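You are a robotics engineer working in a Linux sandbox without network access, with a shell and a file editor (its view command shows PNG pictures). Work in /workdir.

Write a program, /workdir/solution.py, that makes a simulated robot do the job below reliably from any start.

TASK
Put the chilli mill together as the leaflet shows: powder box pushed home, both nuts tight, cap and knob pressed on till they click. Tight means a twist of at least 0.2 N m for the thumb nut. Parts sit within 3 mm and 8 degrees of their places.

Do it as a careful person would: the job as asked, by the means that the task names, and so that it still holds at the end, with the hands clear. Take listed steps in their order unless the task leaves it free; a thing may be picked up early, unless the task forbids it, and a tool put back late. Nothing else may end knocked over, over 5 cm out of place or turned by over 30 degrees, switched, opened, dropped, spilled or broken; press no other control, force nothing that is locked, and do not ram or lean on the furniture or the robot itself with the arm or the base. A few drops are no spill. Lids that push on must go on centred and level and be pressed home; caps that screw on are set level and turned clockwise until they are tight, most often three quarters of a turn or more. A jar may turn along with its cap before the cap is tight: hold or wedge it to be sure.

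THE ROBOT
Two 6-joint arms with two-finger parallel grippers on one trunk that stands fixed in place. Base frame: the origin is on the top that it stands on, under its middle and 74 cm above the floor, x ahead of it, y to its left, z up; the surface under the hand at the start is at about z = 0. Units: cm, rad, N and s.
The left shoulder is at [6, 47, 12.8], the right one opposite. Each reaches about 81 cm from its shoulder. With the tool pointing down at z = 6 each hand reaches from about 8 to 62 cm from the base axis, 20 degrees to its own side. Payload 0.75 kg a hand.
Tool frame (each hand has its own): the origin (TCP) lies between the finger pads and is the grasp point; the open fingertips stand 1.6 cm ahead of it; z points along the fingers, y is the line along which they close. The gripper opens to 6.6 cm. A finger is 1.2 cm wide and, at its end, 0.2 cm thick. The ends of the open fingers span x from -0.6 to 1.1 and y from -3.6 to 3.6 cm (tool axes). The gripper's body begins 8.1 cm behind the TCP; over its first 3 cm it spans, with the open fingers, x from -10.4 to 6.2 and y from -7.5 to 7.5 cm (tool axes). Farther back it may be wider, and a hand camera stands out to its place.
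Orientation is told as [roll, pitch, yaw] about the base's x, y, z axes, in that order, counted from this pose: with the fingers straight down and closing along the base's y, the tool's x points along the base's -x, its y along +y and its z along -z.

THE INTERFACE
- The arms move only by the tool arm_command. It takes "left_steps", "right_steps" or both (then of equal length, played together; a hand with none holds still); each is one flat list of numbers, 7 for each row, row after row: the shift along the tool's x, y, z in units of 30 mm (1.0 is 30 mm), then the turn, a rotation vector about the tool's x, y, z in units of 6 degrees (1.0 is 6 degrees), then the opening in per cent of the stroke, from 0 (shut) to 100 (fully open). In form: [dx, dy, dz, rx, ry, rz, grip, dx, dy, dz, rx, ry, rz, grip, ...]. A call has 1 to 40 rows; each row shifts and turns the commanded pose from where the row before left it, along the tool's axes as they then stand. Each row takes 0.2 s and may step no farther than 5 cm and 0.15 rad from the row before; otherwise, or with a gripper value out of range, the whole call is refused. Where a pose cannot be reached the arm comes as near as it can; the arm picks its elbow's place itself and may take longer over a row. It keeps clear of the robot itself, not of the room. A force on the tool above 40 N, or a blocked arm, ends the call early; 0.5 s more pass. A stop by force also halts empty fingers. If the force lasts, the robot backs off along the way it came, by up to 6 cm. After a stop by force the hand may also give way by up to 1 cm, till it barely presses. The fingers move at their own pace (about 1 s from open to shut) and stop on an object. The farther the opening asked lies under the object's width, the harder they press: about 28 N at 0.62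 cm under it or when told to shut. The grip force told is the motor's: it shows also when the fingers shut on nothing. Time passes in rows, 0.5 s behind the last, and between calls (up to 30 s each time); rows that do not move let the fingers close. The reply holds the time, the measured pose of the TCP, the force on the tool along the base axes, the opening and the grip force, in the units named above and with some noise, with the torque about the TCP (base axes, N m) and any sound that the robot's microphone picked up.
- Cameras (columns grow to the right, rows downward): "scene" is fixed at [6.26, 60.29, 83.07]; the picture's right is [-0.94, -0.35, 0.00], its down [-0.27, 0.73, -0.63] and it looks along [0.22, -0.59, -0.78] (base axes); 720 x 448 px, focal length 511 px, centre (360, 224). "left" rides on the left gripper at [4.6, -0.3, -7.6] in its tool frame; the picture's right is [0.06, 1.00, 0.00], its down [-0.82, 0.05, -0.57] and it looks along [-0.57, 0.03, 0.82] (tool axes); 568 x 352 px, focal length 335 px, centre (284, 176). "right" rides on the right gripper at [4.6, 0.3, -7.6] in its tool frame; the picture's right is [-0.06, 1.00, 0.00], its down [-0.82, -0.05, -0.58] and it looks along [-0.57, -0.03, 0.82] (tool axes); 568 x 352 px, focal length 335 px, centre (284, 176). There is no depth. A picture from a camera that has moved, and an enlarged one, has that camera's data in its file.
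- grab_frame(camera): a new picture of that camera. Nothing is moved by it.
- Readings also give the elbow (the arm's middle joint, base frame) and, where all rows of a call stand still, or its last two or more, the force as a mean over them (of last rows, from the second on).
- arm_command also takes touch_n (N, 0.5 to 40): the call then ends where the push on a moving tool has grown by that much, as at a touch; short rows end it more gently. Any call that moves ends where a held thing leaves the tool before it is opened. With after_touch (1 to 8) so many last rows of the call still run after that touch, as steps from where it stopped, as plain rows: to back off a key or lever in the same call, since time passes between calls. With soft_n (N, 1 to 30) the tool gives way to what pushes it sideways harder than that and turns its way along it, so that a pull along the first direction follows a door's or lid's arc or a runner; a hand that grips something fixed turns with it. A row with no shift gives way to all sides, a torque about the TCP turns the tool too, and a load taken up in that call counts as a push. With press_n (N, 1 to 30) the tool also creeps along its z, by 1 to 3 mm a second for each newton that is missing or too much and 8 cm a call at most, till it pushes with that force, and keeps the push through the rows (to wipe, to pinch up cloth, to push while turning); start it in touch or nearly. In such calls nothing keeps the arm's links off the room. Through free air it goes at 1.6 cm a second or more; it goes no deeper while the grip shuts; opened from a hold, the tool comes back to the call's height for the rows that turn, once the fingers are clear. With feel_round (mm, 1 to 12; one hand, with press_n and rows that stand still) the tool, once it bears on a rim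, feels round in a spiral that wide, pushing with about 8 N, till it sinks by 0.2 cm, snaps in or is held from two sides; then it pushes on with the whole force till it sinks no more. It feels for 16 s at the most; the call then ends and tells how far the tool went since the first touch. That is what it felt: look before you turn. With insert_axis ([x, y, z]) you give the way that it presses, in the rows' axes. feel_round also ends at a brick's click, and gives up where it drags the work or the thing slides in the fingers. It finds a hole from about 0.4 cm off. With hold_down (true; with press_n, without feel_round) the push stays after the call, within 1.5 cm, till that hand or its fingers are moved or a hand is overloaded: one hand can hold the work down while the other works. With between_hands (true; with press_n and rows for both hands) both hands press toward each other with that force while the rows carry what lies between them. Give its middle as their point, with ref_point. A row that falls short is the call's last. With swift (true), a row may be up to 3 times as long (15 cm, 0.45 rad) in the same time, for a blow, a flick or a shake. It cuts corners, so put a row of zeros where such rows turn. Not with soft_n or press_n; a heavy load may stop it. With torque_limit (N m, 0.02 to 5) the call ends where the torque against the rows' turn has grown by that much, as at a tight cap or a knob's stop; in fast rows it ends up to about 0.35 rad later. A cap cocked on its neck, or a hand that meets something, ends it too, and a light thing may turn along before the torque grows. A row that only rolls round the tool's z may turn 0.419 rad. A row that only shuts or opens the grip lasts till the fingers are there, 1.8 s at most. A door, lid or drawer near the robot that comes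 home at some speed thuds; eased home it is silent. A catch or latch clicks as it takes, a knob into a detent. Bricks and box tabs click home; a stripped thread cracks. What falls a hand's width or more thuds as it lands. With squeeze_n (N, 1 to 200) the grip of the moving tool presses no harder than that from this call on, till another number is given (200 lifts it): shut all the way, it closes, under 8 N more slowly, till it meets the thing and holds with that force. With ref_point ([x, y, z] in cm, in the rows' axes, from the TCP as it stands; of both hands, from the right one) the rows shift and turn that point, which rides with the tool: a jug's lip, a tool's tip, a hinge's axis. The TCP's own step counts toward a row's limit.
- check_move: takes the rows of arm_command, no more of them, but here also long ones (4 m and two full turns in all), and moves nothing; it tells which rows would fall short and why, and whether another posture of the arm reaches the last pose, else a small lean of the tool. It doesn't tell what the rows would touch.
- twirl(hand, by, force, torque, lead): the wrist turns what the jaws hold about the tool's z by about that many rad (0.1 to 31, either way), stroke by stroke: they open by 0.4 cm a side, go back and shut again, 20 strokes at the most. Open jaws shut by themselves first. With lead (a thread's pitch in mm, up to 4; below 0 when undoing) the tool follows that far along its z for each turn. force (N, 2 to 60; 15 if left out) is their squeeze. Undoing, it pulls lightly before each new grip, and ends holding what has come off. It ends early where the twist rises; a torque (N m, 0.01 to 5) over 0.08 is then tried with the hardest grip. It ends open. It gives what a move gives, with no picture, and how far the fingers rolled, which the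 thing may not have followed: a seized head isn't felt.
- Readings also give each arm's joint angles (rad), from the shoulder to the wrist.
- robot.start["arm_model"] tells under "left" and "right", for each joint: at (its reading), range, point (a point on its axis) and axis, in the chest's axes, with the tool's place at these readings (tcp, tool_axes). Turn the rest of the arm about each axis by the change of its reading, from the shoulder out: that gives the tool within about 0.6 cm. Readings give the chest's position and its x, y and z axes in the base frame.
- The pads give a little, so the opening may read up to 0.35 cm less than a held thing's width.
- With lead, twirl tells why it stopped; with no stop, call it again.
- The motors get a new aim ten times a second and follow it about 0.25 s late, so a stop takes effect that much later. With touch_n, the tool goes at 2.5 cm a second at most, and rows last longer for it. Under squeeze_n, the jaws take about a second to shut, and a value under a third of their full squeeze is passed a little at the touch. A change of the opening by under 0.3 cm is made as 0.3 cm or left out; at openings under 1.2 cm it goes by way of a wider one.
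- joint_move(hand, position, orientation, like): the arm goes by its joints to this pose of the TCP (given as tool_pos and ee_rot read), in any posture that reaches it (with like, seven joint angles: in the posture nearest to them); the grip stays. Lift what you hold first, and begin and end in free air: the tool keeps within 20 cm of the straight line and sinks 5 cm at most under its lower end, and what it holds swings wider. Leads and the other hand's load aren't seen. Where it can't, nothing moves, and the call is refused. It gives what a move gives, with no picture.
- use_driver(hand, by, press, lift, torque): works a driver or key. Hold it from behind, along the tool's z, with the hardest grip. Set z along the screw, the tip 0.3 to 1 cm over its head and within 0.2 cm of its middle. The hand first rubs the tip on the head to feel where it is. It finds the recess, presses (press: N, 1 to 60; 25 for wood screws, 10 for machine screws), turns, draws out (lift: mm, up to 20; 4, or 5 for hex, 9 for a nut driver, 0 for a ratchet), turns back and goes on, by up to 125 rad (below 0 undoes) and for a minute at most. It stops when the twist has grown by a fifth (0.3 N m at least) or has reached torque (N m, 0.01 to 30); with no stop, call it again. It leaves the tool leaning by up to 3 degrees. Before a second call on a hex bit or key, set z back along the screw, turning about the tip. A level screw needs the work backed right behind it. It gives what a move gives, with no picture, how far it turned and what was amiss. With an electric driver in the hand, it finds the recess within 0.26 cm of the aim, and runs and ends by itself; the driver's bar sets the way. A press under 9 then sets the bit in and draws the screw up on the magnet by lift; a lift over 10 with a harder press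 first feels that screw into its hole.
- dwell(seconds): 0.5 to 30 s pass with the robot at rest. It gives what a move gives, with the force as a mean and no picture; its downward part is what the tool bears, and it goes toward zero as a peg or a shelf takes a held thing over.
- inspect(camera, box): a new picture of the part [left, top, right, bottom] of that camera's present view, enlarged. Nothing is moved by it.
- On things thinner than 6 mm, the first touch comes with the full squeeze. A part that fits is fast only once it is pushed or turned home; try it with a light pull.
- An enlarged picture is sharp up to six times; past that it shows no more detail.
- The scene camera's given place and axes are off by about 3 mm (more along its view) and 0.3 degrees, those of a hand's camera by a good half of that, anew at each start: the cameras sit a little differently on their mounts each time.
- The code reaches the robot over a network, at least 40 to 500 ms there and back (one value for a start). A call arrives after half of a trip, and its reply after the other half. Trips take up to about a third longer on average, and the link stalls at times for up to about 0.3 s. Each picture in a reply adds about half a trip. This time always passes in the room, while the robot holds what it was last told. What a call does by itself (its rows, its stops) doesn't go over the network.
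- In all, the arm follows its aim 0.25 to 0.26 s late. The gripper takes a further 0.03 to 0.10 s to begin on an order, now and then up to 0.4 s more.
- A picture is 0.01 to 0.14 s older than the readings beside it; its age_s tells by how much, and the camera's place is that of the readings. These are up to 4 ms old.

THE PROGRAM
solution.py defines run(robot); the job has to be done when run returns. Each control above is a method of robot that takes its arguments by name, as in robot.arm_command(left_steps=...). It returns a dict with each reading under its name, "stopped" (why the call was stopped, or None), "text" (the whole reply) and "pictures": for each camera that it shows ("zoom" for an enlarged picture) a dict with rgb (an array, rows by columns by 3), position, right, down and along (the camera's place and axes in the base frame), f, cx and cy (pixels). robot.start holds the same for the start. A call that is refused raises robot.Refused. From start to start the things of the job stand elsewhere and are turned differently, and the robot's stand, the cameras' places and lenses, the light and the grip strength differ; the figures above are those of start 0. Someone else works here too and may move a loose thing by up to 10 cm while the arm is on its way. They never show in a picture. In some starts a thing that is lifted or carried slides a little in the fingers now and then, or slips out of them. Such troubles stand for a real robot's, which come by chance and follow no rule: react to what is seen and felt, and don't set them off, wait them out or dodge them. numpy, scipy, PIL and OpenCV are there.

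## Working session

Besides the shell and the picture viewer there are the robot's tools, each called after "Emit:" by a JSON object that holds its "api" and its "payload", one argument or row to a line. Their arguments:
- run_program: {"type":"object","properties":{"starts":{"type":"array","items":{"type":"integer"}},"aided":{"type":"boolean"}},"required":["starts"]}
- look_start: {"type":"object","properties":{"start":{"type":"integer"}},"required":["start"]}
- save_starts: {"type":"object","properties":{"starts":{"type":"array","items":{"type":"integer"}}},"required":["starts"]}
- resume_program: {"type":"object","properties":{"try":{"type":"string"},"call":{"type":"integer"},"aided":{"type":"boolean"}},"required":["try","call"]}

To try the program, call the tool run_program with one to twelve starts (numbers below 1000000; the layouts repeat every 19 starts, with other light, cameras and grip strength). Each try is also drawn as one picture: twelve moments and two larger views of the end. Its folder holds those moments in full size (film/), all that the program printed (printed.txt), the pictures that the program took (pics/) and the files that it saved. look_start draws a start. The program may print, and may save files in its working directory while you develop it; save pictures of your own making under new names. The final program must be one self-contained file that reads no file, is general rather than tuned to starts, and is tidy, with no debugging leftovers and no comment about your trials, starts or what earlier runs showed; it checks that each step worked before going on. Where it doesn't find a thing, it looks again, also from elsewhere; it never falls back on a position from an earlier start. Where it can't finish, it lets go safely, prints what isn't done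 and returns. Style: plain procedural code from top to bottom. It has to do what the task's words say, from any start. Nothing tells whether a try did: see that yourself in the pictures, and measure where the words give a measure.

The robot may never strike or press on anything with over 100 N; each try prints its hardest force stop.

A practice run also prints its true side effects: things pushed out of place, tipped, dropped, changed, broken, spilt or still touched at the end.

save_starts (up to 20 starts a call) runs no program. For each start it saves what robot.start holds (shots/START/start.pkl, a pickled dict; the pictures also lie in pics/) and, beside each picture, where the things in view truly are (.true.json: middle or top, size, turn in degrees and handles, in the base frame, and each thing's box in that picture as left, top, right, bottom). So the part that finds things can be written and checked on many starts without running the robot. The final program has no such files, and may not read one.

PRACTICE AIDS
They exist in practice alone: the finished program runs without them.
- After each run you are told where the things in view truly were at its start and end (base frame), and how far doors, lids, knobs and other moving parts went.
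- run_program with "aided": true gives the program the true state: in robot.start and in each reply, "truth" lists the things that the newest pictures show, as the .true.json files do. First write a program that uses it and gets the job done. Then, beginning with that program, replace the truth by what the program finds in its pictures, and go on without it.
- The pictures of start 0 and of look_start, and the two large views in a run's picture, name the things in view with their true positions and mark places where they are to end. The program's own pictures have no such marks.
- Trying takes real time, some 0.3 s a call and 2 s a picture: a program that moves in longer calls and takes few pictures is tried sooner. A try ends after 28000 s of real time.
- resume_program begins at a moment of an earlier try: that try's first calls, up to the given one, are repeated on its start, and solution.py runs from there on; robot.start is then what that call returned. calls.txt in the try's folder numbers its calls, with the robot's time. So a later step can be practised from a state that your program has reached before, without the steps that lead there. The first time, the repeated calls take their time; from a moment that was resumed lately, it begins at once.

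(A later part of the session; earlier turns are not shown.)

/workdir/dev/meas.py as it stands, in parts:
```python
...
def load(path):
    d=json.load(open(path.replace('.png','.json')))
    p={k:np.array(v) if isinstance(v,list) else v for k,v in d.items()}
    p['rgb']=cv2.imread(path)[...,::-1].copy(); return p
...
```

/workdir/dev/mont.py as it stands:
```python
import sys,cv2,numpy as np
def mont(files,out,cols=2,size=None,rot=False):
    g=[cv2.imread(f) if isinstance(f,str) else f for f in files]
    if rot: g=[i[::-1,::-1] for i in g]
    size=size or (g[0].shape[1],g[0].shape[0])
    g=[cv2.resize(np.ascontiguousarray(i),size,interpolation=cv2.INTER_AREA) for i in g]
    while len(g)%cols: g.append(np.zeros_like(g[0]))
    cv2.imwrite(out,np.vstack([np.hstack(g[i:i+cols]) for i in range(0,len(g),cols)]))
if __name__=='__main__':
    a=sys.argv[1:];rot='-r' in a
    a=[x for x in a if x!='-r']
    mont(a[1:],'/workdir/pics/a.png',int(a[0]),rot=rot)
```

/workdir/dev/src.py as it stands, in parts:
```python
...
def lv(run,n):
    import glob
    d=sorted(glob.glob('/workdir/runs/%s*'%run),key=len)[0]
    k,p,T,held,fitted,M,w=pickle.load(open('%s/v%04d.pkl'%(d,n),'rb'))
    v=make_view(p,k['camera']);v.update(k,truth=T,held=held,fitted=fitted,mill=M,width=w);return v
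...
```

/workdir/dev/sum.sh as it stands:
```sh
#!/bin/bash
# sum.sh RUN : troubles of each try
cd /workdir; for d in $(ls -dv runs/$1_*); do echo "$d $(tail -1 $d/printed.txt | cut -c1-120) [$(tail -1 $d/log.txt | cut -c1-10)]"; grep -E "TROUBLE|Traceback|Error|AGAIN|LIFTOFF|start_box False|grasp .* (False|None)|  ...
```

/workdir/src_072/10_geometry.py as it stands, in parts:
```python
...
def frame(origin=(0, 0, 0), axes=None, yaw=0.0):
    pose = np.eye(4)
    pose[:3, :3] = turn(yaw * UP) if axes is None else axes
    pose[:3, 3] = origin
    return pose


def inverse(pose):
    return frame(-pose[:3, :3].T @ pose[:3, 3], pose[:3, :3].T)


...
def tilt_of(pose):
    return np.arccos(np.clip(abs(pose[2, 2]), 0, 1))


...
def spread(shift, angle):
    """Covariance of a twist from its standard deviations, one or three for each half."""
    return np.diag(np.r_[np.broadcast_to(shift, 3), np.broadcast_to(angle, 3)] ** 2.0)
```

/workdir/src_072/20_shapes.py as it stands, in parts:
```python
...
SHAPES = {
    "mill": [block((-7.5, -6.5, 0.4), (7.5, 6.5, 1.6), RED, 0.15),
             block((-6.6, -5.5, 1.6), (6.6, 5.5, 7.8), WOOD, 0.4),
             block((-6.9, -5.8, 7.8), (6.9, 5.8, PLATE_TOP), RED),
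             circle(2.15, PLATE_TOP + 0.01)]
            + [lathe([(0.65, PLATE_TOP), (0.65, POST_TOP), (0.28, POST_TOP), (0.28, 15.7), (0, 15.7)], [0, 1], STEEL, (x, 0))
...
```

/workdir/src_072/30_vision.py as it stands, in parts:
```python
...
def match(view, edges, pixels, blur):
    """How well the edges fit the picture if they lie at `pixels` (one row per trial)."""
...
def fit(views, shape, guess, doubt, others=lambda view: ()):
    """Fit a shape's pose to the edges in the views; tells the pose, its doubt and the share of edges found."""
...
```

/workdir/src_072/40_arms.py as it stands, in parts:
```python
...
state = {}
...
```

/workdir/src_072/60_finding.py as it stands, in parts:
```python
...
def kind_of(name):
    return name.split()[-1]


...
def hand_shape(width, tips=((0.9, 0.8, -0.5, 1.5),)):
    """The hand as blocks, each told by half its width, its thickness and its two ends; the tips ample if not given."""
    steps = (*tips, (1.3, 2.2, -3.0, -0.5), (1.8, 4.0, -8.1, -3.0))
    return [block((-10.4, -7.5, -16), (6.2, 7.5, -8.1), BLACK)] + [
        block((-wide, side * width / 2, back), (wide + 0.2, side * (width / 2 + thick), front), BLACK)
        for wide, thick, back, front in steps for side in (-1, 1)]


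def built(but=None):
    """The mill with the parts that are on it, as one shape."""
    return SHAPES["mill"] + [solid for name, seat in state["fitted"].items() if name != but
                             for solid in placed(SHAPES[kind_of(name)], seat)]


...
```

View /workdir/runs/074_start215/film.png

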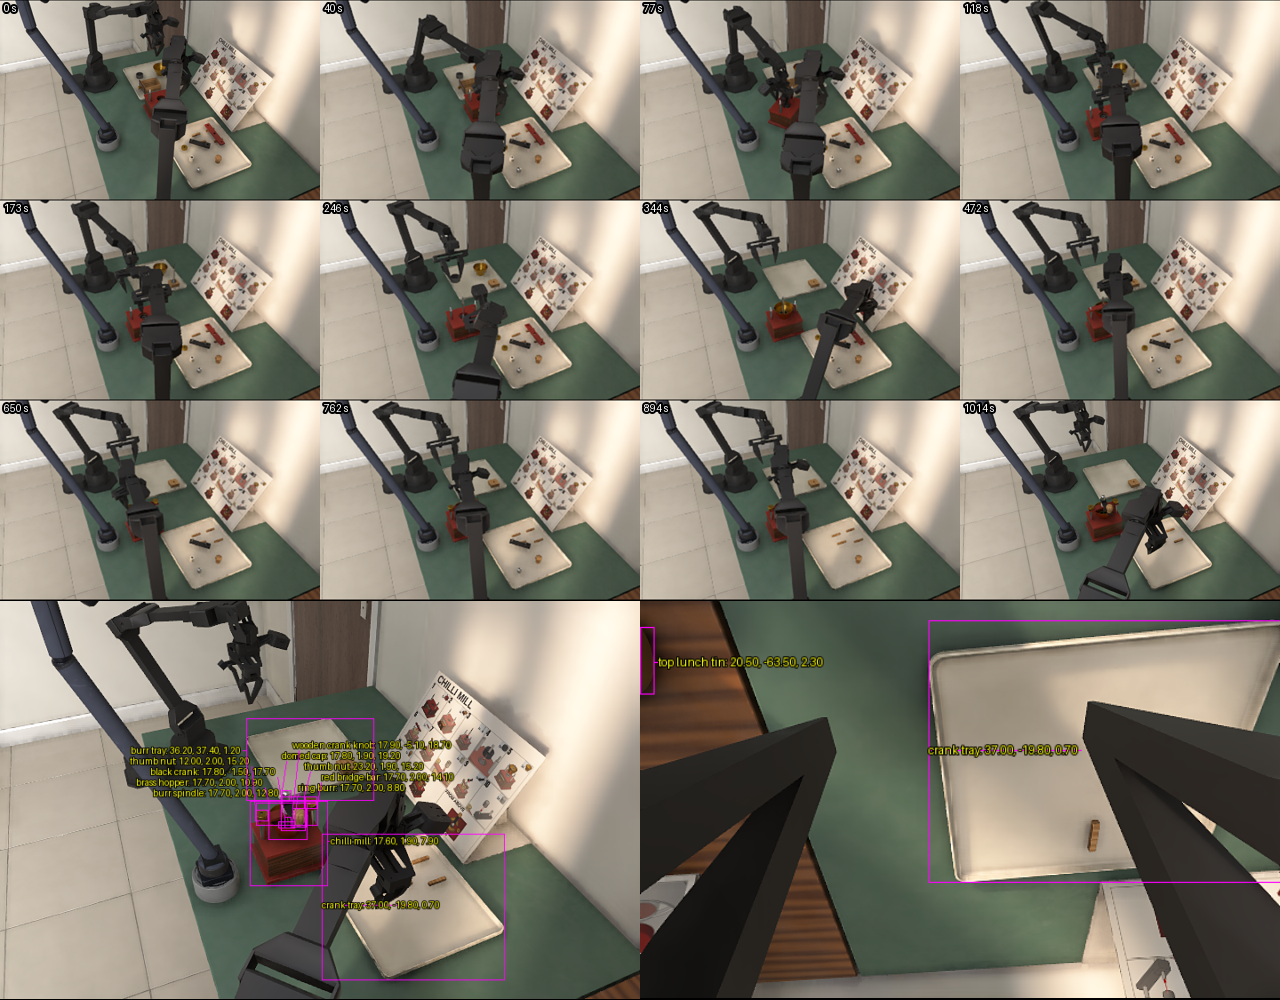

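Emit:
{"api": "run_program", "payload": {
  "starts": [209,210,211,212,213]
}}

```text
start 209: the program ran to its end; ended at 1071 s after 813 calls; force stops 0; side effects: none; picture: runs/075_start209/film.png
truly, at the start (base frame, cm): chilli mill middle [30.4, 2.6, 7.9], turned 81.0 degrees; powder box middle [30.0, 23.4, 2.4], turned -91.0 degrees; burr spindle middle [44.1, 20.7, 7.5], turned -91.0 degrees; ring burr middle [29.3, 35.4, 1.5], turned -91.0 degrees; brass hopper middle [41.8, 33.7, 2.8], turned -91.0 degrees; red bridge bar middle [45.1, -20.5, 1.6], turned -89.0 degrees; white spacer middle [29.3, -28.8, 1.4], turned -89.0 degrees; black crank middle [39.5, -37.9, 2.1], turned 162.0 degrees; thumb nut middle [29.0, -15.8, 1.1], turned -89.0 degrees; thumb nut middle [29.1, -22.3, 1.1], turned -89.0 degrees; domed cap middle [29.4, -34.8, 1.4], turned -89.0 degrees; wooden crank knob middle [38.9, -33.6, 2.2], turned -89.0 degrees; crank tray middle [36.7, -25.7, 0.7], turned -89.0 degrees; burr tray middle [36.2, 30.8, 1.2], turned -91.0 degrees; leaflet middle [62.7, 1.3, 13.3], turned -90.0 degrees
truly, at the end (base frame, cm): chilli mill middle [19.6, -1.3, 7.9], turned 173.0 degrees; powder box middle [19.8, 0.8, 3.5], turned 173.0 degrees; burr spindle middle [19.6, -1.2, 12.8], turned -6.0 degrees; ring burr middle [19.6, -1.2, 8.8], turned -82.0 degrees; brass hopper middle [19.6, -1.1, 10.9], turned 131.0 degrees; red bridge bar middle [19.7, -1.2, 14.1], turned 173.0 degrees; white spacer middle [19.6, -1.2, 15.5], turned -140.0 degrees; black crank middle [19.3, -4.7, 17.7], turned -96.0 degrees; thumb nut middle [14.0, -0.6, 15.2], turned -150.0 degrees; thumb nut middle [25.2, -1.9, 15.2], turned -149.0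 degrees; domed cap middle [19.6, -1.3, 19.2], turned -116.0 degrees; wooden crank knob middle [18.9, -8.3, 18.7], turned -116.0 degrees; burr tray middle [36.2, 30.8, 1.2], turned -91.0 degrees; crank tray middle [36.7, -25.7, 0.7], turned -89.0 degrees; top lunch tin middle [20.5, -68.5, 2.3], turned -90.0 degrees
The mill is put together.

start 210: the program ran to its end; ended at 1095 s after 856 calls; force stops 0; side effects: none; picture: runs/075_start210/film.png
truly, at the start (base frame, cm): chilli mill middle [29.8, 2.1, 7.9], turned -174.0 degrees; powder box middle [24.7, 25.1, 2.4], turned -89.0 degrees; burr spindle middle [38.9, 22.7, 7.5], turned -89.0 degrees; ring burr middle [23.7, 37.1, 1.5], turned -89.0 degrees; brass hopper middle [36.2, 35.7, 2.8], turned -89.0 degrees; red bridge bar middle [40.3, -21.9, 1.6], turned -89.0 degrees; white spacer middle [24.4, -30.1, 1.4], turned -89.0 degrees; black crank middle [32.8, -20.9, 2.6], turned -89.0 degrees; thumb nut middle [24.2, -17.1, 1.1], turned -89.0 degrees; thumb nut middle [24.3, -23.6, 1.1], turned -89.0 degrees; domed cap middle [24.5, -36.1, 1.4], turned -89.0 degrees; wooden crank knob middle [33.9, -34.9, 2.2], turned -89.0 degrees; crank tray middle [31.8, -27.0, 0.7], turned -89.0 degrees; leaflet middle [58.2, 1.5, 13.3], turned -92.0 degrees; burr tray middle [30.8, 32.7, 1.2], turned -89.0 degrees
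truly, at the end (base frame, cm): chilli mill middle [18.0, -0.6, 7.9], turned 167.0 degrees; powder box middle [18.4, 1.5, 3.5], turned 167.0 degrees; burr spindle middle [18.0, -0.6, 12.8], turned -14.0 degrees; ring burr middle [17.9, -0.6, 8.8], turned -89.0 degrees; brass hopper middle [18.0, -0.5, 10.9], turned 127.0 degrees; red bridge bar middle [18.0, -0.6, 14.1], turned 167.0 degrees; white spacer middle [18.0, -0.6, 15.5], turned -147.0 degrees; black crank middle [17.1, -4.0, 17.7], turned -104.0 degrees; thumb nut middle [23.4, -1.8, 15.2], turned -153.0 degrees; thumb nut middle [12.5, 0.7, 15.2], turned 75.0 degrees; domed cap middle [17.9, -0.7, 19.2], turned -127.0 degrees; wooden crank knob middle [16.3, -7.6, 18.6], turned -119.0 degrees; burr tray middle [30.8, 32.7, 1.2], turned -89.0 degrees; crank tray middle [31.8, -27.0, 0.7], turned -89.0 degrees; top lunch tin middle [15.5, -68.5, 2.3], turned -90.0 degrees
The mill is put together.

start 211: the program ran to its end; ended at 1771 s after 1048 calls; force stops 0; side effects: none; picture: runs/075_start211/film.png
truly, at the start (base frame, cm): chilli mill middle [36.9, -2.2, 7.9], turned 131.0 degrees; powder box middle [29.9, 20.3, 2.4], turned -87.0 degrees; burr spindle middle [44.1, 18.4, 7.5], turned -87.0 degrees; ring burr middle [28.5, 32.3, 1.5], turned -87.0 degrees; brass hopper middle [41.1, 31.3, 2.8], turned -87.0 degrees; red bridge bar middle [45.0, -28.0, 1.6], turned -89.0 degrees; white spacer middle [29.1, -36.2, 1.4], turned -89.0 degrees; black crank middle [51.7, -30.4, 2.4], turned -52.0 degrees; thumb nut middle [28.9, -23.2, 1.1], turned -89.0 degrees; thumb nut middle [29.0, -29.7, 1.1], turned -89.0 degrees; domed cap middle [29.2, -42.2, 1.4], turned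 -89.0 degrees; wooden crank knob middle [38.7, -41.1, 2.2], turned -89.0 degrees; crank tray middle [36.6, -33.1, 0.7], turned -89.0 degrees; burr tray middle [35.7, 28.1, 1.2], turned -87.0 degrees; leaflet middle [63.2, -1.3, 13.3], turned -91.0 degrees
truly, at the end (base frame, cm): chilli mill middle [18.5, -1.5, 7.9], turned 170.0 degrees; powder box middle [18.9, 0.6, 3.5], turned 170.0 degrees; burr spindle middle [18.5, -1.5, 12.8], turned 170.0 degrees; ring burr middle [18.5, -1.5, 8.8], turned 93.0 degrees; brass hopper middle [18.6, -1.5, 10.9], turned 135.0 degrees; red bridge bar middle [18.6, -1.5, 14.1], turned 170.0 degrees; white spacer middle [18.6, -1.6, 15.5], turned -121.0 degrees; black crank middle [18.0, -5.0, 17.7], turned -100.0 degrees; thumb nut middle [13.0, -0.5, 15.2], turned 27.0 degrees; thumb nut middle [24.0, -2.5, 15.2], turned -144.0 degrees; domed cap middle [18.5, -1.6, 19.2], turned -99.0 degrees; wooden crank knob middle [17.4, -8.6, 18.6], turned -99.0 degrees; crank tray middle [36.6, -33.1, 0.7], turned -89.0 degrees; burr tray middle [35.7, 28.1, 1.2], turned -87.0 degrees
The mill is put together.

start 212: the program ran to its end; ended at 1213 s after 893 calls; force stops 0; side effects: none; picture: runs/075_start212/film.png
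truly, at the start (base frame, cm): chilli mill middle [31.1, 2.4, 7.9], turned -57.0 degrees; powder box middle [26.1, 24.9, 2.4], turned -90.0 degrees; burr spindle middle [40.1, 22.3, 7.5], turned -90.0 degrees; ring burr middle [25.2, 36.9, 1.5], turned -90.0 degrees; brass hopper middle [37.7, 35.4, 2.8], turned -90.0 degrees; red bridge bar middle [40.0, -21.0, 1.6], turned -90.0 degrees; white spacer middle [24.0, -29.0, 1.4], turned -90.0 degrees; black crank middle [32.9, -25.5, 2.1], turned 30.0 degrees; thumb nut middle [24.0, -16.0, 1.1], turned -90.0 degrees; thumb nut middle [24.0, -22.5, 1.1], turned -90.0 degrees; domed cap middle [24.0, -35.0, 1.4], turned -90.0 degrees; wooden crank knob middle [33.5, -34.0, 2.2], turned -90.0 degrees; crank tray middle [31.5, -26.0, 0.7], turned -90.0 degrees; leaflet middle [57.5, 3.5, 13.3], turned -90.0 degrees; burr tray middle [32.2, 32.4, 1.2], turned -90.0 degrees
truly, at the end (base frame, cm): chilli mill middle [18.8, 0.3, 7.9], turned 167.0 degrees; powder box middle [19.2, 2.4, 3.5], turned 167.0 degrees; burr spindle middle [18.8, 0.3, 12.8], turned 169.0 degrees; ring burr middle [18.8, 0.3, 8.8], turned -79.0 degrees; brass hopper middle [18.8, 0.3, 10.9], turned 127.0 degrees; red bridge bar middle [18.8, 0.3, 14.1], turned 167.0 degrees; white spacer middle [18.9, 0.3, 15.5], turned -148.0 degrees; black crank middle [18.2, -3.2, 17.7], turned -101.0 degrees; thumb nut middle [13.3, 1.6, 15.2], turned -122.0 degrees; thumb nut middle [24.3, -0.9, 15.2], turned 161.0 degrees; domed cap middle [18.8, 0.2, 19.2], turned -122.0 degrees; wooden crank knob middle [17.5, -6.7, 18.6], turned -123.0 degrees; crank tray middle [31.5, -26.0, 0.7], turned -90.0 degrees; burr tray middle [32.2, 32.4, 1.2], turned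 -90.0 degrees; top lunch tin middle [15.5, -68.5, 2.3], turned -90.0 degrees
The mill is put together.

start 213: the program ran to its end; ended at 1168 s after 793 calls; force stops 0; side effects: none; picture: runs/075_start213/film.png
truly, at the start (base frame, cm): chilli mill middle [36.8, -1.7, 7.9], turned -114.0 degrees; powder box middle [29.6, 19.5, 2.4], turned -88.0 degrees; burr spindle middle [43.8, 17.5, 7.5], turned -88.0 degrees; ring burr middle [28.4, 31.5, 1.5], turned -88.0 degrees; brass hopper middle [40.9, 30.4, 2.8], turned -88.0 degrees; red bridge bar middle [45.4, -24.8, 1.6], turned -92.0 degrees; white spacer middle [29.1, -32.2, 1.4], turned -92.0 degrees; black crank middle [46.7, -37.6, 2.3], turned -165.0 degrees; thumb nut middle [29.6, -19.2, 1.1], turned -92.0 degrees; thumb nut middle [29.3, -25.7, 1.1], turned -92.0 degrees; domed cap middle [28.9, -38.2, 1.4], turned -92.0 degrees; wooden crank knob middle [38.4, -37.5, 2.2], turned -92.0 degrees; burr tray middle [35.5, 27.2, 1.2], turned -88.0 degrees; crank tray middle [36.7, -29.4, 0.7], turned -92.0 degrees; leaflet middle [62.6, -3.0, 13.3], turned -90.0 degrees
truly, at the end (base frame, cm): chilli mill middle [19.3, -0.7, 7.9], turned 167.0 degrees; powder box middle [19.7, 1.4, 3.5], turned 167.0 degrees; burr spindle middle [19.2, -0.7, 12.8], turned -12.0 degrees; ring burr middle [19.3, -0.7, 8.8], turned 96.0 degrees; brass hopper middle [19.2, -0.8, 10.9], turned 130.0 degrees; red bridge bar middle [19.2, -0.7, 14.1], turned 167.0 degrees; white spacer middle [19.2, -0.7, 15.5], turned -124.0 degrees; black crank middle [18.5, -4.2, 17.7], turned -102.0 degrees; thumb nut middle [13.8, 0.6, 15.2], turned 23.0 degrees; thumb nut middle [24.7, -1.9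, 15.2], turned -156.0 degrees; domed cap middle [19.2, -0.8, 19.2], turned -124.0 degrees; wooden crank knob middle [17.7, -7.7, 18.6], turned -121.0 degrees; burr tray middle [35.5, 27.2, 1.2], turned -88.0 degrees; crank tray middle [36.7, -29.4, 0.7], turned -92.0 degrees
The mill is put together.
```

```bash
cd /workdir; dev/sum.sh 075 150 22; grep -h "screw" runs/075_*/log.txt | cut -c1-24 | awk '{printf "%s ",$4}'; echo; grep -E "==|TROUBLE|  ! |spot |LAY|grasp |NOT THERE|AGAIN|LIFT" runs/075_start211/log.txt | cut -c1-170
```

```text
runs/075_start209 The mill is put together. [ 811  1060]
 149   200   grasp ring 4.2 None shut 0.00 short 0.00
 168   223    ! {} ['heard: thud', 'stopped in row 7 (left hand): the held thing left the tool
 168   225 TROUBLE <run_path>.Trouble: the left arm was stopped on its way: stopped in row 7 (left hand): the held thing left the tool; the commanded 
 806  1058   squeeze True  
runs/075_start210 The mill is put together. [ 854  1085]
  36    55    ! {} ['stopped in row 5 (left hand): the arm was blocked
 200   254   LIFTOFF
 225   283   LIFTOFF
 451   565    ! {'squeeze_n': 14, 'torque_limit': 0.12} ['stopped in row 11 (right hand): the held thing left the tool
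 849  1083   squeeze True  
runs/075_start211 The mill is put together. [1046  1759]
  68   115    ! {} ['stopped in row 11 (left hand): the held thing left the tool
  68   118 TROUBLE <run_path>.Trouble: the left arm was stopped on its way: stopped in row 11 (left hand): the held thing left the tool; the commanded
 206   334   LIFTOFF
 227   374   LIFTOFF
 248   412   LIFTOFF
 269   440   LIFTOFF
 292   482   LIFTOFF
 315   508   LIFTOFF
 319   518 TROUBLE <run_path>.Trouble: the ring does not go into its place
 319   518   LIFTOFF
 492   789    ! {} ['heard: thud', 'stopped in row 7 (right hand): the held thing left the tool
 492   791 TROUBLE <run_path>.Trouble: the right arm was stopped on its way: stopped in row 7 (right hand): the held thing left the tool; the commande
 875  1479   LIFTOFF
1041  1757   squeeze True  
runs/075_start212 The mill is put together. [ 891  1203]
  40    60    ! {} ['stopped in row 8 (left hand): the held thing left the tool
 479   607    ! {} ['stopped in row 5 (right hand): the held thing left the tool
 479   609 TROUBLE <run_path>.Trouble: the right arm was stopped on its way: stopped in row 5 (right hand): the held thing left the tool; the commande
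 588   768    ! {'squeeze_n': 14, 'torque_limit': 0.12} ['stopped in row 9 (right hand): the held thing left the tool
 886  1201   squeeze True  
runs/075_start213 The mill is put together. [ 791  1156]
 662   983   grasp cap 1.8 None shut 0.00 short 0.00
 786  1154   squeeze True  
0.34 0.38 0.32 0.33 0.36 0.35 0.30 0.35 0.35 0.37 
  67   115   grasp box 1.0 True shut 1.00 short -0.04
  68   115    ! arm_command {} ['stopped in row 11 (left hand): the held thing left the tool; cp is now the measured one'] 'stopped in row 11 (left hand): the held thing 
  68   118 TROUBLE <run_path>.Trouble: the left arm was stopped on its way: stopped in row 11 (left hand): the held thing left the tool; the commanded pose is now the mea
  73   130   spot box (27.0 17.8 0.4 roll 0.07 pitch -0.01 xyaw -128) 0.0:1.07 None
  76   135   spot box (26.3 17.7 1.0 roll -0.01 pitch 0.17 xyaw -129) 0.0:1.81 None
  92   159   grasp box 1.0 True shut 1.00 short 0.04
 122   208 == box 
 139   237   grasp spindle 0.9 True shut 0.81 short -0.03
 166   271 == spindle 
 184   300   grasp ring 4.2 True shut 4.02 short -0.20
 206   334   LIFTOFF
 227   374   LIFTOFF
 248   412   LIFTOFF
 269   440   LIFTOFF
 292   482   LIFTOFF
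 315   508   LIFTOFF
 319   518 TROUBLE <run_path>.Trouble: the ring does not go into its place
 319   518   LIFTOFF
 337   554   spot ring (28.7 32.3 0.3 roll 0.02 pitch 0.03 xyaw -0) 0.0:1.67 1.6:1.01 None
 340   558   spot ring (28.8 32.2 0.1 roll -0.00 pitch -0.02 xyaw -0) 0.0:2.02 1.6:1.13 None
 352   578   grasp ring 4.2 True shut 4.00 short -0.07
 378   616 == ring 
 396   646   grasp hopper 0.25 True shut 0.24 short -0.26
 423   684 == hopper 
 441   718   grasp bar 2.4 True shut 2.40 short -0.09
 477   765 == bar 
 491   789   grasp first nut 2.6 True shut 2.43 short 0.05
 492   789    ! arm_command {} ['heard: thud', 'stopped in row 7 (right hand): the held thing left the tool; cp is now the measured one'] 'stopped in row 7 (right hand): 
 492   791 TROUBLE <run_path>.Trouble: the right arm was stopped on its way: stopped in row 7 (right hand): the held thing left the tool; the commanded pose is now the me
 497   799   spot nut (29.5 -30.3 1.7 roll -3.14 pitch 0.01 xyaw -0) 0.0:2.22 1.6:1.47 3.1:2.37 []
 515   842   grasp first nut 2.6 True shut 2.48 short 0.07
 623  1018 == first nut 
 625  1023   spot nut (29.4 -23.4 0.5 roll -0.00 pitch -0.00 xyaw -0) 0.0:2.01 1.6:1.55 3.1:1.89 []
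 643  1065   grasp second nut 2.6 True shut 2.43 short 0.06
 745  1233 == second nut 
 765  1284   grasp spacer 1.9 True shut 1.67 short -0.06
 796  1324 == spacer 
 807  1358   LAY crank (50.3 -27.7 1.7 roll -0.26 pitch -0.18 xyaw -56) 6.7 5.7 3.6 5.8 6.9 6.6 4.5 6.1
 823  1386   grasp crank 0.7 True shut 0.59 short -0.07
 854  1452   grasp crank 2.0 True shut 1.97 short -0.09
 875  1479   LIFTOFF
 917  1550 == crank 
 937  1598   grasp cap 1.8 True shut 1.70 short -0.10
 976  1650    ! arm_command {} ['heard: snap'] None
 982  1658 == cap 
 999  1684   grasp knob 2.65 True shut 2.59 short -0.08
1038  1740    ! arm_command {'squeeze_n': 200} ['heard: snap'] None
1046  1759 == knob 
```

```bash
cd /workdir; for r in 075_start211 075_start210 074_start206 074_start205; do echo $r; awk '/== spindle/{p=1} /== ring/{p=0} p' runs/$r/log.txt | grep -v -E "seen|SAVED|STUCK|spot" | cut -c1-200; done
```

```text
075_start211
 166   271 == spindle 
 168   276   grip ring (28.95 32.11 0.22 y-0.0 t0.1) None <28.95 32.12 2.96 y67.5 t40.2> cost 1.5 crowd 0.0
 184   300   grasp ring 4.2 True shut 4.02 short -0.20
 190   313   gauge ring (0.04 0.22 11.35 y22.6 t0.3) -> 0.71/111 (0.03 -0.06 11.48 y22.4 t0.5) 0.69/108 (0.03 -0.09 11.56 y22.2 t1.5)  r0.82/297 l0.79/191
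 197   321   gauge ring (-0.01 -0.02 9.26 y22.2 t0.2) -> 0.64/100 (-0.02 -0.08 9.23 y22.4 t0.1) 0.64/100 (-0.02 -0.08 9.23 y22.3 t0.2)  r0.79/274 l0.67/119
 202   332   enter 0.80 True in 5 calls (0.00 -0.07 8.05 y23.0 t0.5) [1.8, -4.2, 3.1] 4.02
 204   334   lowered (0.00 -0.04 8.00 y23.1 t0.3) [0.9, -2.1, 4.5] 4.02
 206   334   gauge ring (0.00 -0.04 8.00 y23.1 t0.3) -> 0.41/41 (0.04 -0.12 7.90 y23.2 t0.5) 0.67/67 (-0.01 0.05 8.06 y23.3 t6.0)  r0.77/276 l0.63/104
 206   334   LIFTOFF
 211   342   gauge ring (-0.25 -0.03 11.25 y23.6 t6.1) -> 0.25/40 (-0.23 0.21 11.19 y23.6 t6.3) 0.74/134 (-0.25 0.38 11.41 y23.1 t19.5)  r0.83/302 l0.72/177
 218   350   gauge ring (0.03 -0.07 9.26 y22.5 t0.3) -> 0.55/96 (0.01 -0.20 9.25 y22.5 t0.8) 0.56/99 (0.00 -0.19 9.25 y22.7 t1.2)  r0.83/276 l0.62/142
 226   374   enter 0.80 False in 8 calls (-0.06 0.16 8.40 y22.6 t0.7) [-1.5, 3.5, 7.4] 4.0
 227   374   LIFTOFF
 232   380   gauge ring (-0.13 0.06 11.20 y22.8 t0.2) -> 0.62/109 (-0.14 0.10 11.29 y22.7 t0.8) 0.62/109 (-0.14 0.11 11.29 y22.8 t0.9)  r0.84/304 l0.67/170
 238   387   gauge ring (-0.03 0.03 9.21 y22.7 t0.3) -> 0.52/91 (-0.01 0.01 9.16 y22.4 t0.3) 0.39/68 (-0.05 -0.37 9.01 y21.9 t1.5)  r0.81/263 l0.69/165
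 247   412   enter 0.80 False in 9 calls (-0.10 0.28 8.39 y22.5 t0.7) [-2.0, 0.8, 6.0] 3.97
 248   412   LIFTOFF
 253   418   gauge ring (-0.29 0.24 11.28 y22.4 t0.6) -> 0.33/55 (-0.26 0.12 11.53 y22.4 t0.4) 0.74/117 (-0.29 -0.05 11.66 y22.6 t10.6)  r0.83/302 l0.71/174
 260   426   gauge ring (-0.00 -0.06 9.28 y22.9 t0.1) -> 0.63/99 (-0.03 -0.10 9.23 y22.8 t0.3) 0.62/98 (-0.03 -0.10 9.23 y22.7 t0.1)  r0.82/279 l0.65/124
 265   437   enter 0.80 True in 5 calls (0.02 0.09 8.36 y22.5 t0.3) [-0.3, -0.5, 6.2] 3.97
 267   440   lowered (-0.02 0.24 8.13 y22.6 t0.9) [-0.3, -3.1, 13.3] 3.97
 269   440   gauge ring (-0.02 0.24 8.13 y22.6 t0.9) -> 0.26/26 (-0.08 0.26 8.33 y22.5 t0.7) 0.53/60 (0.01 -0.28 8.12 y22.7 t11.1)  r0.79/262 l0.61/124
 269   440   LIFTOFF
 274   448   gauge ring (-0.23 -0.21 11.44 y23.3 t10.6) -> 0.24/39 (-0.32 0.17 11.48 y23.4 t10.3) 0.67/108 (-0.32 0.33 11.63 y22.7 t1.5)  r0.84/306 l0.74/178
 283   458   gauge ring (-0.08 0.04 8.97 y22.4 t0.0) -> 0.55/87 (-0.01 0.01 8.95 y22.4 t0.3) 0.54/87 (-0.01 0.00 8.95 y22.6 t0.3)  r0.78/259 l0.65/123
 291   482   enter 0.80 False in 8 calls (0.00 0.11 8.48 y22.3 t0.5) [-0.7, 2.7, 2.2] 4.0
 292   482   LIFTOFF
 297   488   gauge ring (-0.04 0.12 11.33 y22.6 t0.3) -> 0.31/49 (-0.07 0.03 11.46 y22.6 t0.8) 0.63/108 (-0.12 0.31 11.25 y22.7 t11.2)  r0.85/307 l0.71/166
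 304   495   gauge ring (-0.16 0.31 9.73 y22.5 t1.3) -> 0.65/112 (-0.15 0.22 9.76 y22.5 t1.2) 0.64/111 (-0.15 0.22 9.76 y22.6 t1.2)  r0.83/279 l0.65/157
 311   506   enter 0.80 True in 7 calls (-0.06 0.10 8.31 y22.4 t0.5) [-3.6, 7.2, 16.3] 4.0
 313   508   lowered (-0.08 0.30 8.32 y22.6 t0.5) [-2.4, 5.2, 27.8] 4.0
 315   508   gauge ring (-0.08 0.30 8.32 y22.6 t0.5) -> 0.31/40 (-0.08 0.29 8.36 y22.6 t0.3) 0.52/70 (-0.06 -0.22 8.46 y22.7 t13.2)  r0.77/231 l0.54/129
 315   508   LIFTOFF
 319   518 TROUBLE <run_path>.Trouble: the ring does not go into its place
 319   518   LIFTOFF
 340   558   grip ring (28.79 32.24 0.05 y0.0 t1.0) None <28.84 32.26 2.79 y67.5 t39.5> cost 1.4 crowd 0.0
 352   578   grasp ring 4.2 True shut 4.00 short -0.07
 358   591   gauge ring (0.19 0.23 11.57 y22.7 t0.3) -> 0.73/112 (0.16 0.13 11.72 y22.7 t0.5) 0.71/110 (0.16 0.13 11.72 y22.5 t0.7)  r0.84/304 l0.74/181
 365   599   gauge ring (-0.01 -0.00 9.24 y22.5 t0.2) -> 0.64/99 (0.01 -0.08 9.16 y22.6 t0.1) 0.65/99 (0.01 -0.08 9.16 y22.6 t0.1)  r0.79/273 l0.67/117
 368   605   enter 0.80 True in 3 calls (-0.04 0.14 8.32 y22.5 t0.1) [0.9, 0.9, 4.0] 4.0
 370   608   lowered (-0.03 0.10 7.90 y22.7 t0.2) [0.5, 3.8, 5.2] 4.0
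 372   608   gauge ring (-0.03 0.10 7.90 y22.7 t0.2) -> 0.75/73 (-0.03 0.12 7.91 y22.7 t0.2) 0.77/74 (-0.03 0.11 7.91 y22.6 t0.3)  r0.79/283 l0.62/103
 378   616   meas ring (0.00 0.00 7.80 y22.5 t0.0) -> 0.67/72 (-0.03 0.09 7.78 y22.5 t1.0)  r0.79/309 l0.67/180
 378   616   meas ring (0.00 0.00 7.80 y22.5 t0.0) -> 0.69/74 (-0.03 0.09 7.78 y22.5 t1.0)  r0.79/309 l0.67/180
075_start210
 163   210 == spindle 
 165   215   grip ring (23.89 37.24 0.17 y-0.0 t0.0) None <23.88 37.23 2.91 y-112.5 t40.1> cost 1.5 crowd 0.0
 179   233   grasp ring 4.2 True shut 4.05 short -0.03
 185   241   gauge ring (-0.13 0.33 11.56 y-157.4 t0.5) -> 0.79/124 (-0.21 0.10 11.67 y-157.4 t1.4) 0.79/123 (-0.21 0.11 11.68 y-157.3 t1.7)  r0.80/288 l0.77/189
 192   246   gauge ring (0.04 -0.04 9.38 y-157.7 t0.1) -> 0.61/94 (0.01 -0.04 9.32 y-157.6 t0.8) 0.64/99 (0.01 -0.05 9.33 y-157.5 t1.3)  r0.79/274 l0.65/125
 196   252   enter 0.80 True in 4 calls (-0.02 0.19 8.33 y-157.4 t0.5) [-0.3, -4.5, 7.1] 4.03
 198   254   lowered (0.02 0.29 8.16 y-157.2 t1.0) [-1.9, -1.5, 8.8] 4.01
 200   254   gauge ring (0.02 0.29 8.16 y-157.2 t1.0) -> 0.36/36 (-0.02 0.15 7.79 y-157.2 t0.7) 0.68/84 (-0.02 -0.05 8.23 y-157.2 t12.1)  r0.76/263 l0.57/98
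 200   254   LIFTOFF
 205   260   gauge ring (-0.13 0.00 11.29 y-156.8 t12.1) -> 0.26/40 (-0.08 0.11 11.41 y-156.8 t12.2) 0.73/113 (-0.13 0.52 11.25 y-156.8 t4.4)  r0.79/284 l0.77/191
 211   265   gauge ring (0.01 -0.03 9.34 y-157.8 t0.7) -> 0.65/101 (-0.00 -0.13 9.28 y-157.8 t0.7) 0.66/102 (-0.00 -0.14 9.29 y-157.8 t1.0)  r0.77/266 l0.61/118
 221   281   enter 0.80 True in 10 calls (0.05 0.04 8.35 y-157.3 t0.4) [0.9, -4.2, 4.9] 3.99
 223   283   lowered (0.02 0.13 8.22 y-157.1 t1.0) [1.0, -3.8, 10.7] 3.99
 225   283   gauge ring (0.02 0.13 8.22 y-157.1 t1.0) -> 0.39/41 (0.00 -0.08 8.02 y-157.1 t0.7) 0.74/96 (-0.02 -0.09 8.36 y-157.1 t8.1)  r0.76/270 l0.64/115
 225   283   LIFTOFF
 230   289   gauge ring (0.05 0.03 11.28 y-157.1 t7.9) -> 0.27/40 (0.00 0.26 11.06 y-156.9 t7.6) 0.68/105 (-0.01 0.47 11.20 y-156.3 t3.7)  r0.77/279 l0.77/190
 236   294   gauge ring (0.01 0.14 9.39 y-157.5 t0.4) -> 0.65/99 (0.02 0.07 9.32 y-157.6 t0.9) 0.68/106 (0.03 0.05 9.32 y-157.6 t1.1)  r0.77/266 l0.59/115
 239   298   enter 0.80 True in 3 calls (0.02 0.09 8.29 y-157.6 t0.3) [0.6, -2.0, 2.8] 3.99
 241   300   lowered (-0.02 0.14 8.01 y-157.6 t0.5) [-0.3, 2.7, 9.3] 3.99
 243   300   gauge ring (-0.02 0.14 8.01 y-157.6 t0.5) -> 0.74/74 (-0.00 0.12 7.99 y-157.6 t0.5) 0.76/75 (-0.00 0.12 7.99 y-157.7 t0.7)  r0.77/273 l0.67/123
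 249   308   meas ring (0.00 0.00 7.80 y-157.5 t0.0) -> 0.69/75 (-0.01 0.05 7.78 y-157.5 t1.2)  r0.76/297 l0.68/171
 249   308   meas ring (0.00 0.00 7.80 y-157.5 t0.0) -> 0.53/56 (-0.00 -0.31 7.58 y-157.5 t0.9)  r0.76/297 l0.68/171
074_start206
 155   205 == spindle 
 157   210   grip ring (28.53 32.54 0.27 y-0.0 t0.0) None <28.53 32.55 3.01 y67.5 t40.1> cost 1.5 crowd 0.0
 171   226   grasp ring 4.2 True shut 4.06 short -0.13
 177   238   gauge ring (-0.06 0.20 11.53 y22.2 t0.3) -> 0.71/114 (0.13 0.04 11.70 y22.3 t0.1) 0.71/114 (0.14 0.04 11.70 y22.1 t0.4)  r0.78/286 l0.69/173
 184   243   gauge ring (-0.05 0.06 9.34 y22.2 t0.2) -> 0.66/106 (-0.04 -0.00 9.35 y22.2 t0.4) 0.65/104 (-0.04 -0.00 9.35 y22.1 t0.6)  r0.79/277 l0.56/103
 190   256   enter 0.80 True in 6 calls (-0.03 0.12 8.29 y22.2 t0.1) [1.3, -4.0, 5.6] 4.03
 192   257   lowered (-0.02 0.17 7.94 y22.4 t0.2) [1.4, -0.5, 10.7] 4.03
 194   257   gauge ring (-0.02 0.17 7.94 y22.4 t0.2) -> 0.34/35 (-0.04 0.13 7.94 y22.5 t0.1) 0.69/73 (-0.00 -0.00 8.02 y22.6 t6.5)  r0.79/285 l0.48/79
 194   257   LIFTOFF
 199   264   gauge ring (-0.02 0.02 11.35 y22.9 t6.9) -> 0.24/38 (-0.05 0.27 11.36 y22.9 t6.9) 0.66/110 (-0.05 0.57 11.38 y22.3 t12.2)  r0.79/286 l0.67/172
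 206   269   gauge ring (-0.03 -0.02 9.27 y22.5 t0.4) -> 0.45/78 (0.02 -0.09 9.23 y22.4 t0.4) 0.44/76 (0.02 -0.09 9.24 y22.4 t0.5)  r0.80/275 l0.52/100
 214   290   enter 0.80 True in 8 calls (-0.03 -0.03 8.13 y21.8 t0.5) [1.3, -0.1, 7.7] 4.0
 216   291   lowered (-0.09 0.06 8.10 y22.2 t0.5) [2.1, -0.7, 12.8] 4.0
 218   291   gauge ring (-0.09 0.06 8.10 y22.2 t0.5) -> 0.67/73 (-0.03 0.08 8.15 y22.1 t1.3) 0.67/74 (-0.02 0.10 8.15 y21.9 t1.7)  r0.77/263 l0.57/118
 224   298   meas ring (0.00 0.00 7.80 y22.5 t0.0) -> 0.54/57 (-0.03 -0.39 7.60 y22.5 t0.8)  r0.77/303 l0.66/181
 224   298   meas ring (0.00 0.00 7.80 y22.5 t0.0) -> 0.56/59 (-0.03 -0.40 7.60 y22.5 t0.8)  r0.77/303 l0.66/181
 226   298   meas ring (0.00 0.00 7.80 y22.5 t0.0) -> 0.53/56 (-0.04 -0.39 7.60 y22.5 t0.8)  r0.77/304 l0.67/183
 226   298   meas ring (0.00 0.00 7.80 y22.5 t0.0) -> 0.54/58 (-0.04 -0.39 7.60 y22.5 t0.8)  r0.77/304 l0.67/183
 228   298   meas ring (0.00 0.00 8.30 y22.5 t0.0) -> 0.58/65 (-0.05 -0.02 7.80 y22.5 t0.7)  r0.78/306 l0.67/183
 228   298   meas ring (0.00 0.00 8.30 y22.5 t0.0) -> 0.52/54 (-0.04 -0.39 7.60 y22.5 t0.9)  r0.78/306 l0.67/183
 228   298   AGAIN
 234   308   LIFTOFF
 239   312   gauge ring (0.09 0.20 11.46 y22.0 t0.9) -> 0.64/104 (0.23 0.21 11.52 y22.0 t0.4) 0.64/105 (0.22 0.20 11.52 y22.3 t0.6)  r0.78/284 l0.70/175
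 246   318   gauge ring (-0.03 -0.01 9.25 y22.5 t0.1) -> 0.54/85 (0.01 0.06 8.97 y22.5 t2.1) 0.50/80 (0.05 0.24 8.75 y22.1 t1.0)  r0.80/281 l0.56/104
 253   325   enter 0.80 True in 7 calls (-0.04 0.13 8.18 y22.5 t0.2) [-1.7, 1.0, 3.6] 4.0
 255   327   lowered (-0.11 0.08 7.73 y23.1 t0.6) [-3.4, 3.2, 1.4] 4.0
 257   327   gauge ring (-0.11 0.08 7.73 y23.1 t0.6) -> 0.73/79 (-0.08 0.04 7.80 y23.1 t0.8) 0.74/79 (-0.08 0.03 7.80 y23.0 t0.9)  r0.79/287 l0.53/105
 262   333   meas ring (0.00 0.00 7.80 y22.5 t0.0) -> 0.66/72 (-0.07 -0.01 7.79 y22.5 t0.5)  r0.77/303 l0.70/182
 262   333   meas ring (0.00 0.00 7.80 y22.5 t0.0) -> 0.66/73 (-0.07 -0.01 7.79 y22.5 t0.6)  r0.77/303 l0.70/182
074_start205
 140   202 == spindle 
 142   207   grip ring (29.60 32.77 0.19 y0.0 t0.0) None <29.60 32.78 2.93 y67.5 t40.1> cost 1.4 crowd 0.0
 154   223   grasp ring 4.2 True shut 4.03 short -0.00
 160   236   gauge ring (-0.00 0.18 11.69 y22.8 t0.2) -> 0.73/113 (0.14 -0.05 11.68 y22.8 t0.3) 0.73/115 (0.14 -0.05 11.69 y22.8 t0.4)  r0.85/310 l0.74/180
 167   242   gauge ring (-0.06 0.03 9.39 y22.4 t0.4) -> 0.70/112 (-0.03 -0.05 9.33 y22.4 t0.4) 0.71/114 (-0.03 -0.05 9.33 y22.5 t0.3)  r0.82/285 l0.70/129
 173   255   enter 0.80 True in 6 calls (0.02 0.10 8.03 y22.3 t0.2) [0.4, -2.3, 4.6] 4.0
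 175   258   lowered (0.02 0.11 8.02 y22.4 t0.3) [0.5, 0.2, 7.6] 4.0
 177   258   gauge ring (0.02 0.11 8.02 y22.4 t0.3) -> 0.41/40 (0.00 0.03 7.98 y22.3 t0.6) 0.79/79 (0.00 0.01 8.01 y22.4 t6.8)  r0.80/287 l0.71/125
 177   258   LIFTOFF
 182   265   gauge ring (-0.19 -0.05 11.40 y22.9 t6.7) -> 0.30/47 (-0.20 0.15 11.29 y22.9 t6.7) 0.70/108 (-0.20 0.23 11.46 y22.6 t2.6)  r0.88/321 l0.78/185
 189   271   gauge ring (0.03 -0.06 9.26 y22.4 t0.3) -> 0.65/102 (0.05 -0.13 9.12 y22.3 t0.4) 0.66/103 (0.05 -0.14 9.12 y22.4 t0.5)  r0.84/291 l0.72/128
 194   281   enter 0.80 True in 5 calls (-0.08 -0.03 8.20 y22.6 t0.8) [-0.4, -2.0, 2.5] 4.0
 196   283   lowered (-0.10 -0.02 7.93 y22.8 t0.5) [0.3, -1.9, 3.2] 4.0
 198   283   gauge ring (-0.10 -0.02 7.93 y22.8 t0.5) -> 0.77/78 (-0.05 -0.01 7.87 y22.7 t0.6) 0.77/78 (-0.05 -0.01 7.87 y22.8 t0.5)  r0.84/299 l0.65/122
 204   292   meas ring (0.00 0.00 7.80 y22.5 t0.0) -> 0.62/67 (-0.05 -0.02 7.79 y22.5 t0.6)  r0.85/333 l0.64/166
 204   292   meas ring (0.00 0.00 7.80 y22.5 t0.0) -> 0.53/56 (-0.05 -0.37 7.61 y22.5 t1.8)  r0.85/333 l0.64/166
```

```bash
cd /workdir; cat > /tmp/t4.py <<'EOF'
import sys,pickle,glob,re,os
sys.path.insert(0,'/workdir/dev')
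from src import *
from multiprocessing import Pool
def job(d):
    out=[]
    L=open(d+'/log.txt').read().split('\n');done=set()
    keep,_,_=pickle.load(open(d+'/state_box.pkl','rb'));state.clear();state.update(keep)
    for l in L:
        m=re.match(r'\s*(\d+)\s+\d+\s+meas (.+?) \((\S+) (\S+) (\S+) y(\S+) t(\S+)\) -> ',l)
        if not m or m[2] in('box',): continue
        n=int(m[1])
        if n in done or float(m[7])>0.05: continue
        done.add(n);name=m[2];seat=frame([float(m[i]) for i in(3,4,5)],yaw=np.radians(float(m[6])))
        vs=[lv(d.split('/')[-1],k) for k in(n-1,n)];M=vs[1]['mill'];state['fitted']=vs[1]['fitted']
        tapered = ((0.2, 0.3, 1.1, 1.6), (0.4, 0.5, 0.4, 1.1), (0.65, 0.8, -0.5, 0.4))
        for v,o in((vs[0],vs[1]),(vs[1],vs[0])): v['oth']=[(hand_shape(o['width'],tapered),o['tool'])]
        ok=[]
        for v in vs:
            f=fit([v],built(),M,spread(0.3,0.012),lambda v:v['oth'])
            if f['share']>.4 and f['count']>=25: v['camera']=M@inverse(f['pose'])@v['camera'];ok.append(v)
        r=[]
        for dbt in(spread(0.2,0.025),spread((0.1,0.1,0.2),0.025),spread((0.25,0.25,0.6),(0.13,0.13,0.1))):
            f=fit(ok,SHAPES[kind_of(name)],M@seat,dbt,lambda v:v['oth']+[(built(name),M)]);e=inverse(M@seat)@f['pose']
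            r.append((f['share'],np.linalg.norm(e[:2,3]),e[2,3],tilt_of(e)))
        out.append((d[-3:],n,name,r))
    return out
with Pool(2) as p: R=sum(p.map(job,sorted(glob.glob('/workdir/runs/07[245]_*'))),[])
pickle.dump(R,open('/tmp/t4.pkl','wb'))
for d,n,name,r in R:
    if max(abs(r[0][0]-r[1][0])/.06,abs(r[0][1]-r[1][1])/.08)>1 or max(r[0][1],r[1][1])>.2: print(d,n,name,' | '.join('%.2f a%.2f z%.2f t%.2f'%x for x in r))
print(len(R))
EOF
OMP_NUM_THREADS=1 OPENBLAS_NUM_THREADS=1 timeout 560 python3 /tmp/t4.py
```

```text
202 627 crank 0.56 a0.23 z0.01 t0.05 | 0.57 a0.21 z0.02 t0.05 | 0.59 a0.22 z0.04 t0.06
206 224 ring 0.54 a0.39 z-0.20 t0.01 | 0.59 a0.05 z-0.01 t0.01 | 0.56 a0.41 z-0.20 t0.01
206 226 ring 0.53 a0.39 z-0.20 t0.01 | 0.59 a0.05 z-0.01 t0.01 | 0.54 a0.39 z-0.20 t0.02
208 725 cap 0.90 a0.21 z-0.09 t0.01 | 0.77 a0.17 z-0.09 t0.01 | 0.74 a0.22 z-0.10 t0.02
210 767 cap 0.79 a0.22 z-0.19 t0.01 | 0.79 a0.21 z-0.19 t0.01 | 0.81 a0.21 z-0.20 t0.03
150
```

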